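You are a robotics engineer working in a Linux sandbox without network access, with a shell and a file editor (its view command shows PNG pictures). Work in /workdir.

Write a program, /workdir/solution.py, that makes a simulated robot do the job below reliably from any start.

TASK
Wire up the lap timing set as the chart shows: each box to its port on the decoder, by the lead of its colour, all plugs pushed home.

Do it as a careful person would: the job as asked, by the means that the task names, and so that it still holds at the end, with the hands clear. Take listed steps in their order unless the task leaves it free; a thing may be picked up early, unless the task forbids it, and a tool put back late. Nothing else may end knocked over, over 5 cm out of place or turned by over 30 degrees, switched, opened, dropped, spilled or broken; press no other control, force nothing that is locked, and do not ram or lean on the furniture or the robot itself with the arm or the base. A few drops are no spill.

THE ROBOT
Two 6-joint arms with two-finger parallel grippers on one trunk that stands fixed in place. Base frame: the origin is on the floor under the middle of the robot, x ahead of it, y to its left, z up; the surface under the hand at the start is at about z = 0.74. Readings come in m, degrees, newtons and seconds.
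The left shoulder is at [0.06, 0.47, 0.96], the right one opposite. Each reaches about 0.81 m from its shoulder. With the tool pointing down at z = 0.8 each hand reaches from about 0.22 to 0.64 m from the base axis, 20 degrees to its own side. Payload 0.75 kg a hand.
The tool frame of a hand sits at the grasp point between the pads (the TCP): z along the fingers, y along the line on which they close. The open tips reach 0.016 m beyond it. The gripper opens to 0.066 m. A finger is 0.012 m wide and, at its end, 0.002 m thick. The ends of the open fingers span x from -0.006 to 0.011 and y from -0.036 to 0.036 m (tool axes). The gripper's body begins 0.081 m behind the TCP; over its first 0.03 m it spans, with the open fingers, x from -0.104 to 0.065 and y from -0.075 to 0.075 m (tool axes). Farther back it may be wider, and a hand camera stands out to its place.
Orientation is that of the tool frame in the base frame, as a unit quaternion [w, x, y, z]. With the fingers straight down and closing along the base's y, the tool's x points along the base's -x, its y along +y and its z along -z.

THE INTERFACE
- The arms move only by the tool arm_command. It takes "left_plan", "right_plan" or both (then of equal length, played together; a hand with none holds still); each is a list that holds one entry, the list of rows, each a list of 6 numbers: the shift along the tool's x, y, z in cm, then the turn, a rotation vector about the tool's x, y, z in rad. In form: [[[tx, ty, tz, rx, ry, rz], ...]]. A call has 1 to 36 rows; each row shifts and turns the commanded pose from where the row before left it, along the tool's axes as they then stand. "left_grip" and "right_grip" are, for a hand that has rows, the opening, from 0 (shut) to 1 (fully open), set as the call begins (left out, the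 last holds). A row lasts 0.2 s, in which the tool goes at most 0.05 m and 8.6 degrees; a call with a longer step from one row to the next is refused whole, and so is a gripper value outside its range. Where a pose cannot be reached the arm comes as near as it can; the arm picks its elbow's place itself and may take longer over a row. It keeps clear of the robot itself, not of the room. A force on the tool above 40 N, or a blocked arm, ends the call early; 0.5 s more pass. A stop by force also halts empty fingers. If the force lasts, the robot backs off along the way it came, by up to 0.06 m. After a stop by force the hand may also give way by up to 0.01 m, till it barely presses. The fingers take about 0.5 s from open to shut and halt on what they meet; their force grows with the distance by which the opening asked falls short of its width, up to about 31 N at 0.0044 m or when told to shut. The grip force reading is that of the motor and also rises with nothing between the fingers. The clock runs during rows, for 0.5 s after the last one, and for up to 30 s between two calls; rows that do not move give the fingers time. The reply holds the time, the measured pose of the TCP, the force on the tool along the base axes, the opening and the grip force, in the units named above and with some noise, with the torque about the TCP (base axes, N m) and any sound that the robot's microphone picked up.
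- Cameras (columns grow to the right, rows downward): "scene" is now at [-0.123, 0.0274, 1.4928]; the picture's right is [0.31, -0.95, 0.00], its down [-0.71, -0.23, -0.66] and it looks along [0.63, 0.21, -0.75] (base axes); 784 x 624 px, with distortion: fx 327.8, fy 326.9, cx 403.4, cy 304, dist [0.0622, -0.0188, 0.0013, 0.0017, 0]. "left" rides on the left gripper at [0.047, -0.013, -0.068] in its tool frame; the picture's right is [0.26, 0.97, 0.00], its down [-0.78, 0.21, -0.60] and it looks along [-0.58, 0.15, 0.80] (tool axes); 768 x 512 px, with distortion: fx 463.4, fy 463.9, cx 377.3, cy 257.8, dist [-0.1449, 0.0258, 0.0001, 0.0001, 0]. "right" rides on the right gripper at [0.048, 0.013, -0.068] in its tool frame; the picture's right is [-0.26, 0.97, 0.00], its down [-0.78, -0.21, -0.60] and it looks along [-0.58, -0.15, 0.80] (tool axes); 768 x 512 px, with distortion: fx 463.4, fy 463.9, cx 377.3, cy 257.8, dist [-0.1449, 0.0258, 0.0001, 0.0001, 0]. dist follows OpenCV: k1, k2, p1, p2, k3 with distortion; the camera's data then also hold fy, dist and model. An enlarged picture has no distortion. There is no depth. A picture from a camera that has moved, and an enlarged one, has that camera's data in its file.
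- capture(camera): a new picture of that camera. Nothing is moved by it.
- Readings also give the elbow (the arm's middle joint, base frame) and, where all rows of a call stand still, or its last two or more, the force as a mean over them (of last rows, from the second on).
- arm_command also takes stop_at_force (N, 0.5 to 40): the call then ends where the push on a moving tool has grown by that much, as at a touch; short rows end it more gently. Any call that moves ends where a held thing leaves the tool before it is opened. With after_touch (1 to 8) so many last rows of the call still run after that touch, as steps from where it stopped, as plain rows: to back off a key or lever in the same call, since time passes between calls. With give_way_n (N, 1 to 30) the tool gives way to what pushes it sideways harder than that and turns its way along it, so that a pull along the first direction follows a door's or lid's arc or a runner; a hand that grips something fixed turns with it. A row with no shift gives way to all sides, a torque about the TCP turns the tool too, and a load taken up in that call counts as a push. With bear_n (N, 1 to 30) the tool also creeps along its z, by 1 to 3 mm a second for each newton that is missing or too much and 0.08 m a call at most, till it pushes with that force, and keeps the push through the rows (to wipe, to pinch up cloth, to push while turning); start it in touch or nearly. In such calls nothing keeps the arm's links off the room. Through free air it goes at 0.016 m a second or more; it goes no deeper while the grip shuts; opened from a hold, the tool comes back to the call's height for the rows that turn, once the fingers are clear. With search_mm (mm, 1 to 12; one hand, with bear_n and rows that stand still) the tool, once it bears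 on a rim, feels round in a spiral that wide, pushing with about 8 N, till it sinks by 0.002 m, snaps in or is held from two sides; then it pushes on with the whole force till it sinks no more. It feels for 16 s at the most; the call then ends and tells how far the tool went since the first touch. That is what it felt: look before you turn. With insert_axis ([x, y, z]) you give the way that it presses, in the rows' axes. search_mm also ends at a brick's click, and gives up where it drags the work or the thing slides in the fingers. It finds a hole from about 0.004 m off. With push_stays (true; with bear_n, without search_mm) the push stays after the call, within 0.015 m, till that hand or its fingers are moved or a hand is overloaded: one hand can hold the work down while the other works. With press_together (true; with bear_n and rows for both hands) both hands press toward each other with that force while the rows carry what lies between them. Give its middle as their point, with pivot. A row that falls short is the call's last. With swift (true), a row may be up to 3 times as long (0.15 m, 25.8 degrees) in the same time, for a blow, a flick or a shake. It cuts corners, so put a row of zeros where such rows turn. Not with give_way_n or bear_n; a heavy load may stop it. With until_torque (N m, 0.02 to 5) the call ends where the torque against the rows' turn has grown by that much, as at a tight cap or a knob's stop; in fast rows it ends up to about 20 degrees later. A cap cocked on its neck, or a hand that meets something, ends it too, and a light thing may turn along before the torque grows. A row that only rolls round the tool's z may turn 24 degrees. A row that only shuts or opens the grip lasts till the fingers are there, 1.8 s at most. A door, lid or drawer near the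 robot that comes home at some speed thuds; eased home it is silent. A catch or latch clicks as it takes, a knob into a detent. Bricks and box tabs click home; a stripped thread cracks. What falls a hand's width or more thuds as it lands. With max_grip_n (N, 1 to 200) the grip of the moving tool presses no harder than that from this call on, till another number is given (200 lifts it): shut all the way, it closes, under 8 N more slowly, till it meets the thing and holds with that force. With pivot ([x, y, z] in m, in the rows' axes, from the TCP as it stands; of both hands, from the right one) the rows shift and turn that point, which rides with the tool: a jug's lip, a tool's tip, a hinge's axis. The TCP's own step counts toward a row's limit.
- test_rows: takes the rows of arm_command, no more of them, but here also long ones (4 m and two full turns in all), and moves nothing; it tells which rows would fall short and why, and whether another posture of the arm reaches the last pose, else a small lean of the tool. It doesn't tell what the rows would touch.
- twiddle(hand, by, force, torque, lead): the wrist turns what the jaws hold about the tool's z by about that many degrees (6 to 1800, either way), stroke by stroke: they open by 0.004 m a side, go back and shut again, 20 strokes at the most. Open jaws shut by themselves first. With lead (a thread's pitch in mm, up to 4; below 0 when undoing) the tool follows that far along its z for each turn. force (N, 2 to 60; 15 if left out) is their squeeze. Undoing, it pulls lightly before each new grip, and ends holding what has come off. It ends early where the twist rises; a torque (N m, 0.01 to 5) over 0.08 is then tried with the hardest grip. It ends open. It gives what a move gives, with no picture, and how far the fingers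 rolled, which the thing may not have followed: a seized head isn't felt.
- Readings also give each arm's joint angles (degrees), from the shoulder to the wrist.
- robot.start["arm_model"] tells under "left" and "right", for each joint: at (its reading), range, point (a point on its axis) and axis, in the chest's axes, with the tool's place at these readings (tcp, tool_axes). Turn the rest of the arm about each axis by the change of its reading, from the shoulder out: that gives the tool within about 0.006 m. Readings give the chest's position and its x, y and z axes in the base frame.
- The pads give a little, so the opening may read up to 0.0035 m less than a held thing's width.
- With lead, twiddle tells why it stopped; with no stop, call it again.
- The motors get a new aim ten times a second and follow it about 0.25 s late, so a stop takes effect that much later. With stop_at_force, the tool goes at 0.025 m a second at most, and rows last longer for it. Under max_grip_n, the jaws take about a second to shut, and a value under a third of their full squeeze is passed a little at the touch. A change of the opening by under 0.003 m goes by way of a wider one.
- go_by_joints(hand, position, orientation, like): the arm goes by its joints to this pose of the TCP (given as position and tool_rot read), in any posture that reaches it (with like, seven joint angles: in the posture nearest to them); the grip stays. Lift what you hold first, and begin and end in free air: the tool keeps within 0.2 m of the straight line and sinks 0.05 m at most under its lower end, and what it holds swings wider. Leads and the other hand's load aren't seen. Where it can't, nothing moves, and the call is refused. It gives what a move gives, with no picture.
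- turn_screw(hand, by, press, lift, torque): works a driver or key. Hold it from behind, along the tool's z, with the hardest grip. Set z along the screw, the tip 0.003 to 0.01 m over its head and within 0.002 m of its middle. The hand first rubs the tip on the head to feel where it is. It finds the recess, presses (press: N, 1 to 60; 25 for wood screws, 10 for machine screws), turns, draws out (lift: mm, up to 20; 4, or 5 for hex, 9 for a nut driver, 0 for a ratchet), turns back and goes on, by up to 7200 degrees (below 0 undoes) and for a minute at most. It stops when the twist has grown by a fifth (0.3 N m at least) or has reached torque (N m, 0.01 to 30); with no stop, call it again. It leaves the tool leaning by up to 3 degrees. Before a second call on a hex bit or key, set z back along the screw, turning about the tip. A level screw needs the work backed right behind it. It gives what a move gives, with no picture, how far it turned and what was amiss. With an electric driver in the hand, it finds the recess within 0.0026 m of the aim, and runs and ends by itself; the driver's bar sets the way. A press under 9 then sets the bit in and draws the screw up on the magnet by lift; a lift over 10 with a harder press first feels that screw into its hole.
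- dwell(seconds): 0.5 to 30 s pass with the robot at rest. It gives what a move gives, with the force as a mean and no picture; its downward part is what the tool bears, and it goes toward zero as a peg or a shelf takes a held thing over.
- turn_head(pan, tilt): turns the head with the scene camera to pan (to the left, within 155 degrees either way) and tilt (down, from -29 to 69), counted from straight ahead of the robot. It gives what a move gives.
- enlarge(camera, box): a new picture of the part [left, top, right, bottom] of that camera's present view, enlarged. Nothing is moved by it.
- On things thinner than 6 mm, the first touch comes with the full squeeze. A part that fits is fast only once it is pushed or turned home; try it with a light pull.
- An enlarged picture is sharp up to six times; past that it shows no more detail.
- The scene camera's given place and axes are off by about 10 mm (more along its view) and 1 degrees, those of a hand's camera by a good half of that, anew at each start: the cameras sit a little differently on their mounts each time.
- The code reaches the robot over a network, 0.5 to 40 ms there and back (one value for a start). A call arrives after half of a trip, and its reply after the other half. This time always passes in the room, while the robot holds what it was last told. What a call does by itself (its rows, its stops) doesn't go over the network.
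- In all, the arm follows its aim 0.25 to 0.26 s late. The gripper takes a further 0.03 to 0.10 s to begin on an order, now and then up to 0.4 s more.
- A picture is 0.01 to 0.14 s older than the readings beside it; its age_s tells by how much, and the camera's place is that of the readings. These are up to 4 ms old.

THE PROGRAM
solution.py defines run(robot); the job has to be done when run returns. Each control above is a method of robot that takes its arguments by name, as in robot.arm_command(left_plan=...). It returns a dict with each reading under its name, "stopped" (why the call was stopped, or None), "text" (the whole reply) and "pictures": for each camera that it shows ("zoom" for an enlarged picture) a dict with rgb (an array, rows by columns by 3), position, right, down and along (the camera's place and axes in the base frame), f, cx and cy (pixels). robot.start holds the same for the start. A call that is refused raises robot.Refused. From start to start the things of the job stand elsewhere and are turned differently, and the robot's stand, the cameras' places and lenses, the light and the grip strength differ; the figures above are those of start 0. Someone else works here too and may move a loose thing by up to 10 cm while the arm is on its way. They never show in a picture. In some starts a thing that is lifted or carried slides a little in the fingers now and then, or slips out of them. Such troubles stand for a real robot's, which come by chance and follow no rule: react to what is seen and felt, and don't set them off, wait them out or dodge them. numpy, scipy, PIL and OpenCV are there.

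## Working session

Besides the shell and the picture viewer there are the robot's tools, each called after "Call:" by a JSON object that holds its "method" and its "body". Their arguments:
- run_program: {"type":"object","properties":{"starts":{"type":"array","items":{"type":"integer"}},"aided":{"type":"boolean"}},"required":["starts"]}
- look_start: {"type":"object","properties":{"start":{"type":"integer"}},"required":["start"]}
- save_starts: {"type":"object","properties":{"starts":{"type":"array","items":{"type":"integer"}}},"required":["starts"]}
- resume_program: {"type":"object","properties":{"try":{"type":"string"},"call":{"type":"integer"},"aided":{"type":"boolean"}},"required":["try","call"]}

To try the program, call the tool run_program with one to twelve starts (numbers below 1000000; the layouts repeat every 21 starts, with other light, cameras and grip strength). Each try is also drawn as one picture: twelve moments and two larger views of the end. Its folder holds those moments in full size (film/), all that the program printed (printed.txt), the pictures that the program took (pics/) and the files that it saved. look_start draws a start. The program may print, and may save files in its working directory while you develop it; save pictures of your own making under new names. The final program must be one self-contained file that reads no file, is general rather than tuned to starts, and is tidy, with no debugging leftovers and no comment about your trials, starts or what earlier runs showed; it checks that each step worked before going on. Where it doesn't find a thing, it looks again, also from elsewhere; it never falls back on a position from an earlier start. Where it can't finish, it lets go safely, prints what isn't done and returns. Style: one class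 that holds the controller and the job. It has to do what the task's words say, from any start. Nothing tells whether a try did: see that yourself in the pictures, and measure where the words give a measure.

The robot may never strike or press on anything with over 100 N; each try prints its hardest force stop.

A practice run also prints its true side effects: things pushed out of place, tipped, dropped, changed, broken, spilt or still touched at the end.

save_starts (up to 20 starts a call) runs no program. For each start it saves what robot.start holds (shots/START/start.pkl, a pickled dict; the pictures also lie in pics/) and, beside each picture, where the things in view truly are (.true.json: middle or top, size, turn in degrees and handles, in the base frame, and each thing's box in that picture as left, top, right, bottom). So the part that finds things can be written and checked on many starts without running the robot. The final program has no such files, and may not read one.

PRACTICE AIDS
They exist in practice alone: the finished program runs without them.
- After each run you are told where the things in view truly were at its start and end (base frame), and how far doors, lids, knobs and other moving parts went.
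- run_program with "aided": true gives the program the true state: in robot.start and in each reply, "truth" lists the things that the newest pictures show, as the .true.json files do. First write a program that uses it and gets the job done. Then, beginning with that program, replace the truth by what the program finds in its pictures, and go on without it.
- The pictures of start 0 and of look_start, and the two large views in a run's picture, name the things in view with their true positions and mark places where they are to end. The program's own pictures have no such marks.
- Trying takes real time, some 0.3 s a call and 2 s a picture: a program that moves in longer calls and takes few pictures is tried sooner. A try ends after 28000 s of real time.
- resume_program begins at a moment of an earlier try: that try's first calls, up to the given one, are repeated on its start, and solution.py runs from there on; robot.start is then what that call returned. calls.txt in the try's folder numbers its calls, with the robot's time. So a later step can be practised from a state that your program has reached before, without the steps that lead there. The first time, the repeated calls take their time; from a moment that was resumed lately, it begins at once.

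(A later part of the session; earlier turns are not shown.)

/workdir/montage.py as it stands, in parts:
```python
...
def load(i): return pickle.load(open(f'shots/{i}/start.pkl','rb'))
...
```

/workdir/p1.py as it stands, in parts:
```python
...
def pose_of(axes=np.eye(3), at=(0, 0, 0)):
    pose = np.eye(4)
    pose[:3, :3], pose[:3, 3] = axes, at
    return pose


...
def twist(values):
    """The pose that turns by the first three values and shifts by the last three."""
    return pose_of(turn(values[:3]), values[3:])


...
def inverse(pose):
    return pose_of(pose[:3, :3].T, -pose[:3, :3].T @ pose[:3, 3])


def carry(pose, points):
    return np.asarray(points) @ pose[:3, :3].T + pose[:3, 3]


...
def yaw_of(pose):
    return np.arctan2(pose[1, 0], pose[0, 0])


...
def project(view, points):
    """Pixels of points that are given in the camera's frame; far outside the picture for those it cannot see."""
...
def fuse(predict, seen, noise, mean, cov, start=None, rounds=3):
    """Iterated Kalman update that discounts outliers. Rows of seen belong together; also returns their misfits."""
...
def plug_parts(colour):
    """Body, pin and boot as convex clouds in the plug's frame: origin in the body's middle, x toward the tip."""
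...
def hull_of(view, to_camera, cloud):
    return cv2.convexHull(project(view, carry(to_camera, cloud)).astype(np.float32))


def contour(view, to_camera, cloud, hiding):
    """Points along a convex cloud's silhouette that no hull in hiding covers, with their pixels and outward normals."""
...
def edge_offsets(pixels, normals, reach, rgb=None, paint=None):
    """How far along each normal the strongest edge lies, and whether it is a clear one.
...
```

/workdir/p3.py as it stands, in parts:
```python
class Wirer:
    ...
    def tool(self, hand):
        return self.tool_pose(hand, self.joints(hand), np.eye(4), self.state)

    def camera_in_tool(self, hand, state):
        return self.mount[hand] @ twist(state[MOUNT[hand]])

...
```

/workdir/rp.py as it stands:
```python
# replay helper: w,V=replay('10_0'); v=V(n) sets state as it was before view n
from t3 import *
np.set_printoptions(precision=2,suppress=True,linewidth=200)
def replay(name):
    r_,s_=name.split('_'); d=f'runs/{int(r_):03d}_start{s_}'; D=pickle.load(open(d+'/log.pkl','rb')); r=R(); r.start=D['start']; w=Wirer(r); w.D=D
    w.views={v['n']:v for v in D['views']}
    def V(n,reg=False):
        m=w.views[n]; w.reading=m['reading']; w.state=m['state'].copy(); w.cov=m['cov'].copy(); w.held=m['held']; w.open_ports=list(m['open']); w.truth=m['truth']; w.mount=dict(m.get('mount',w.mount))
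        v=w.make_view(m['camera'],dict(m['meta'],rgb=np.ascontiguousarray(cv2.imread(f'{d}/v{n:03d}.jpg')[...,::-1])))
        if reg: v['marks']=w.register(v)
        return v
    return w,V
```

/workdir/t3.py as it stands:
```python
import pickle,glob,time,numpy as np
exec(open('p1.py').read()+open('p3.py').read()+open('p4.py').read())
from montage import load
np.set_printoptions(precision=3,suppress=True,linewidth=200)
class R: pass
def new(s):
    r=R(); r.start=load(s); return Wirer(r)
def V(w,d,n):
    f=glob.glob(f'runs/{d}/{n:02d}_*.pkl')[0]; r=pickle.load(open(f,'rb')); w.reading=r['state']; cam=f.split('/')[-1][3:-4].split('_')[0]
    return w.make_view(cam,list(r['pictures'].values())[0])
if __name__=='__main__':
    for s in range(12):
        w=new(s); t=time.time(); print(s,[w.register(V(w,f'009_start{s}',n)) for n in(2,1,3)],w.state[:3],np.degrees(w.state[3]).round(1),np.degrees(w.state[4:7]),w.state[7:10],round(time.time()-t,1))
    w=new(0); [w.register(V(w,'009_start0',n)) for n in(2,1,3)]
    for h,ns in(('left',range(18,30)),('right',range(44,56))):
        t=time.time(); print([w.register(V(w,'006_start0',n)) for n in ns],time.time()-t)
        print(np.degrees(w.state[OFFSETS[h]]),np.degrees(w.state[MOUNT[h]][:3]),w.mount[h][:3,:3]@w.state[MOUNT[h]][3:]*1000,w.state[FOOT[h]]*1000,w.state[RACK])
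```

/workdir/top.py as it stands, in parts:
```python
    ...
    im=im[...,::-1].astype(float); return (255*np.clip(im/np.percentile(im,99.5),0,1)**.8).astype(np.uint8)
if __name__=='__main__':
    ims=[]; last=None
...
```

```bash
cd /workdir; cat > k8.py <<'EOF'
from rp import *
import sys
def fit2(view, to_camera, colour, spread, reach):
    (body, *others), shift, share = plug_parts(colour), np.zeros(6), np.zeros(4)
    for stage, span in enumerate((reach, reach, 10, 6, 5, 3, 2)):
        pose, rgb = to_camera @ twist(shift), view["rgb"] if stage >= 4 else None
        traces = [contour(view, pose, body, view["fingers"])]
        if len(traces[0][0]) < 8: return shift, np.zeros(4)
        edges = [edge_offsets(*traces[0][1:], span, rgb, view["paint"][colour])]
        for part in others if stage >= 4 else ():
            trace = contour(view, pose, part, view["fingers"] + [hull_of(view, pose, body)])
            if len(trace[0]):
                traces.append(trace); edges.append(edge_offsets(*trace[1:], span, rgb))
        points, pixels, normals = (np.concatenate(column) for column in zip(*traces))
        offsets, clear = (np.concatenate(column) for column in zip(*edges))
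        if clear.sum() < 8: return shift, np.zeros(4)
        def predict(values):
            return np.sum((project(view, carry(to_camera @ twist(values), points)) - pixels) * normals, axis=1)[clear]
        noise = np.full(clear.sum(), 0.6 if stage >= 4 else 1 + span / 4)
        freedom = np.multiply(spread, 1 if stage >= 3 else (1, 0.2, 1, 1, 1, 0.3))
        shift, _, misfit = fuse(predict, offsets[clear, None], noise, np.zeros(6), np.diag(freedom ** 2), shift, rounds=1)
        soft=np.zeros(len(clear)); soft[clear]=1/(1+(misfit/1.5)**2); nb=len(traces[0][0])
        clear[clear] = misfit < 2.5
        share = np.array([clear[:nb].mean(),clear.mean(),soft.mean(),soft[nb:].mean() if len(soft)>nb else 0])
    return shift, share
def true_of(d,pose):
    c=d['colour']; cen=carry(pose,((LEADS[c]['pin'][0]-.01)/2,0,0)); t=min(d['truth'],key=lambda t:np.linalg.norm(cen-t['centre']))
    yaw=np.radians(t['yaw']+90); sg=np.sign(np.cos(yaw-yaw_of(pose)))
    return t,(t['tilt']-90)*sg,(cen-t['centre'])*1000
if __name__=='__main__':
    D=pickle.load(open('ds.pkl','rb')); last=None; R_=[]; t0=time.time()
    for d in D:
        if d['kind']!='hand' or not d['truth']: continue
        if d['name']!=last: w,V=replay(d['name']); last=d['name']
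        v=V(d['n']); hand=v['camera']; held=w.held; tool=w.tool(hand); tc=inverse(w.camera_in_tool(hand,w.state))
        pad=carry(inverse(held),(0.002,0,0.010)); res=[]
        for p in (0,-15,15,-30,30):
            h=held@pose_of(at=pad)@twist((0,-np.radians(p),0,0,0,0))@pose_of(at=-pad)
            s,q=fit2(v,tc@h,d['colour'],IN_HAND,25); P=tool@h@twist(s); res.append((np.degrees(np.arcsin(P[2,0])),*q))
        t,tp,e=true_of(d,tool@held); R_.append((d['name'],d['n'],d['colour'],tp,np.array(res)))
    pickle.dump(R_,open('k8.pkl','wb')); print(len(R_),time.time()-t0)
EOF
OMP_NUM_THREADS=1 timeout 550 python3 k8.py; cat > k8b.py <<'EOF'
import pickle,numpy as np
np.set_printoptions(precision=2,suppress=True,linewidth=200)
R=pickle.load(open('k8.pkl','rb'))
for k in (1,2,3,4):
  for pen in (0,.03,.06):
    e=np.array([r[4][np.argmax(r[4][:,k]-pen*np.array([0,1,1,1,1])),0]-r[3] for r in R]); print(k,pen,'med %.1f'%np.median(e),'mad %.1f'%np.median(abs(e)),'>5',(abs(e)>5).sum(),'>10',(abs(e)>10).sum())
for r in R:
    i=np.argmax(r[4][:,3]-.03*np.array([0,1,1,1,1]))
    if abs(r[3])>8 or abs(r[4][i,0]-r[3])>7 or r[4][i,3]<.55: print(r[:4],'->%.0f'%r[4][i,0],' '.join('%.0f:%.2f'%(a[0],a[3]) for a in r[4]))
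EOF
python3 k8b.py
```

```text
262 40.39965867996216
1 0 med 0.1 mad 1.6 >5 51 >10 34
1 0.03 med 0.2 mad 1.6 >5 49 >10 30
1 0.06 med 0.1 mad 1.6 >5 45 >10 27
2 0 med 0.2 mad 1.4 >5 29 >10 18
2 0.03 med 0.3 mad 1.5 >5 29 >10 18
2 0.06 med 0.3 mad 1.4 >5 26 >10 17
3 0 med 0.2 mad 1.3 >5 26 >10 16
3 0.03 med 0.3 mad 1.4 >5 24 >10 16
3 0.06 med 0.3 mad 1.4 >5 24 >10 16
4 0 med 0.3 mad 1.5 >5 26 >10 13
4 0.03 med 0.3 mad 1.4 >5 24 >10 13
4 0.06 med 0.3 mad 1.4 >5 24 >10 13
('16_0', 406, 'blue', np.float64(-1.0)) ->16 7:0.22 -0:0.18 5:0.25 -25:0.08 16:0.38
('16_1', 55, 'yellow', np.float64(0.0)) ->-0 -0:0.52 -2:0.53 -5:0.52 -20:0.29 31:0.21
('16_1', 154, 'blue', np.float64(1.0)) ->2 2:0.46 -16:0.34 2:0.54 -19:0.36 18:0.46
('18_3', 435, 'blue', np.float64(-0.0)) ->13 3:0.43 -23:0.45 4:0.43 -21:0.27 13:0.54
('18_3', 437, 'blue', np.float64(12.0)) ->-10 -10:0.70 -10:0.72 -10:0.70 -11:0.66 4:0.54
('18_3', 449, 'blue', np.float64(5.0)) ->-6 -6:0.68 -5:0.42 -1:0.60 -16:0.31 17:0.49
('18_3', 465, 'blue', np.float64(4.0)) ->-4 -4:0.62 -5:0.44 -2:0.58 -21:0.17 25:0.48
('18_3', 484, 'blue', np.float64(15.0)) ->-3 -3:0.48 -31:0.43 1:0.44 -31:0.38 19:0.34
('18_3', 504, 'blue', np.float64(16.0)) ->-17 -7:0.49 -17:0.60 -2:0.46 -17:0.57 32:0.27
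('18_3', 521, 'blue', np.float64(7.0)) ->-6 -6:0.56 -24:0.37 20:0.33 -15:0.19 25:0.34
('18_3', 628, 'blue', np.float64(4.0)) ->11 11:0.45 2:0.30 10:0.43 -21:0.17 25:0.35
('18_4', 122, 'yellow', np.float64(27.0)) ->26 1:0.44 -6:0.39 26:0.88 -30:0.22 26:0.87
('18_4', 124, 'yellow', np.float64(25.0)) ->24 9:0.42 -10:0.34 13:0.40 -29:0.35 24:0.75
('18_4', 149, 'yellow', np.float64(81.0)) ->-17 -0:0.00 -17:0.07 15:0.00 -30:0.00 30:0.00
('18_4', 179, 'yellow', np.float64(87.0)) ->2 2:0.09 -14:0.00 23:0.05 -29:0.00 34:0.04
('18_4', 200, 'yellow', np.float64(87.0)) ->0 0:0.10 -15:0.00 15:0.00 -30:0.00 30:0.00
('18_4', 223, 'yellow', np.float64(87.0)) ->1 1:0.11 -15:0.00 15:0.00 -43:0.00 30:0.00
('18_4', 234, 'yellow', np.float64(87.0)) ->3 0:0.00 -15:0.00 3:0.07 -30:0.00 30:0.00
('18_4', 311, 'red', np.float64(22.0)) ->20 5:0.43 -6:0.39 9:0.41 -37:0.35 20:0.49
('18_4', 313, 'red', np.float64(21.0)) ->20 7:0.55 -2:0.49 7:0.57 -38:0.32 20:0.78
('18_4', 456, 'blue', np.float64(-3.0)) ->37 -2:0.23 -8:0.29 17:0.28 -18:0.22 37:0.37
('18_4', 489, 'white', np.float64(23.0)) ->23 5:0.37 -3:0.34 23:0.51 -26:0.25 23:0.49
('18_4', 501, 'white', np.float64(19.0)) ->19 5:0.37 -7:0.35 19:0.60 -22:0.32 19:0.49
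('18_4', 510, 'white', np.float64(14.0)) ->15 6:0.54 -12:0.32 14:0.65 -32:0.32 15:0.68
('18_4', 858, 'green', np.float64(-5.0)) ->-5 -5:0.55 -1:0.47 1:0.44 -29:0.30 34:0.29
('18_5', 55, 'blue', np.float64(0.0)) ->3 3:0.55 -3:0.57 14:0.31 -23:0.46 15:0.42
('18_5', 217, 'white', np.float64(0.0)) ->2 1:0.42 -6:0.31 2:0.48 -30:0.23 31:0.23
('18_5', 283, 'white', np.float64(-6.0)) ->3 3:0.53 3:0.53 4:0.54 -23:0.22 5:0.51
('18_5', 452, 'blue', np.float64(-15.0)) ->16 4:0.15 -17:0.19 16:0.21 -26:0.17 21:0.09
('18_6', 156, 'blue', np.float64(0.0)) ->8 8:0.53 -4:0.52 8:0.56 -17:0.42 26:0.34
('18_6', 215, 'blue', np.float64(1.0)) ->18 0:0.28 -5:0.29 9:0.31 -20:0.11 18:0.34
('18_6', 217, 'blue', np.float64(1.0)) ->7 7:0.49 -12:0.42 7:0.50 -13:0.46 22:0.36
('18_6', 341, 'red', np.float64(-1.0)) ->-5 -5:0.41 -6:0.41 4:0.33 -25:0.21 27:0.18
('18_6', 343, 'red', np.float64(-1.0)) ->-3 -4:0.39 -4:0.39 -3:0.43 -20:0.31 32:0.18
('18_7', 278, 'white', np.float64(-4.0)) ->-4 -0:0.38 -4:0.43 -0:0.40 -27:0.24 15:0.33
('18_8', 408, 'white', np.float64(-21.0)) ->-20 -20:0.46 -16:0.37 -13:0.29 -39:0.36 26:0.19
('18_8', 410, 'white', np.float64(-4.0)) ->-16 -16:0.45 -29:0.31 4:0.38 -30:0.26 6:0.37
('18_8', 432, 'white', np.float64(9.0)) ->5 -20:0.33 -20:0.31 5:0.50 -31:0.23 9:0.41
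('18_8', 456, 'white', np.float64(-8.0)) ->-9 -9:0.54 -9:0.49 -2:0.55 -16:0.41 -3:0.53
('18_9', 392, 'white', np.float64(-15.0)) ->-13 -13:0.47 -13:0.42 -14:0.44 -18:0.27 22:0.22
('18_9', 394, 'white', np.float64(-16.0)) ->-14 -14:0.53 -14:0.43 -15:0.55 -28:0.24 -8:0.33
```

```bash
cd /workdir && ls && wc -l p1.py p3.py p4.py dev.py
```

```text
__pycache__
ba1.py
ba2.py
ba3.py
ba4.py
ba6.pkl
dev.py
devsol.py
ds.pkl
ds.py
exp.py
exp2.py
fake.py
geo.py
gl.py
ins.py
k1.py
k2.py
k3.py
k4.py
k5.py
k6.py
k7.py
k8.pkl
k8.py
k8b.py
kin.py
km.py
km2.py
labels.pkl
lay.py
mont.py
montage.py
mosaic0.png
old
p1.py
p3.py
p4.py
pics
pk.py
reg6.pkl
rp.py
runs
shots
solution.py
start0
t1.py
t2.py
t3.py
t4.py
t5.py
t6.py
t7.py
t8.py
th_left.pkl
th_right.pkl
top.py
tr.sh
tx.py
view
vv.py
w0.pkl
  539 p1.py
  173 p3.py
  623 p4.py
  110 dev.py
 1445 total
```

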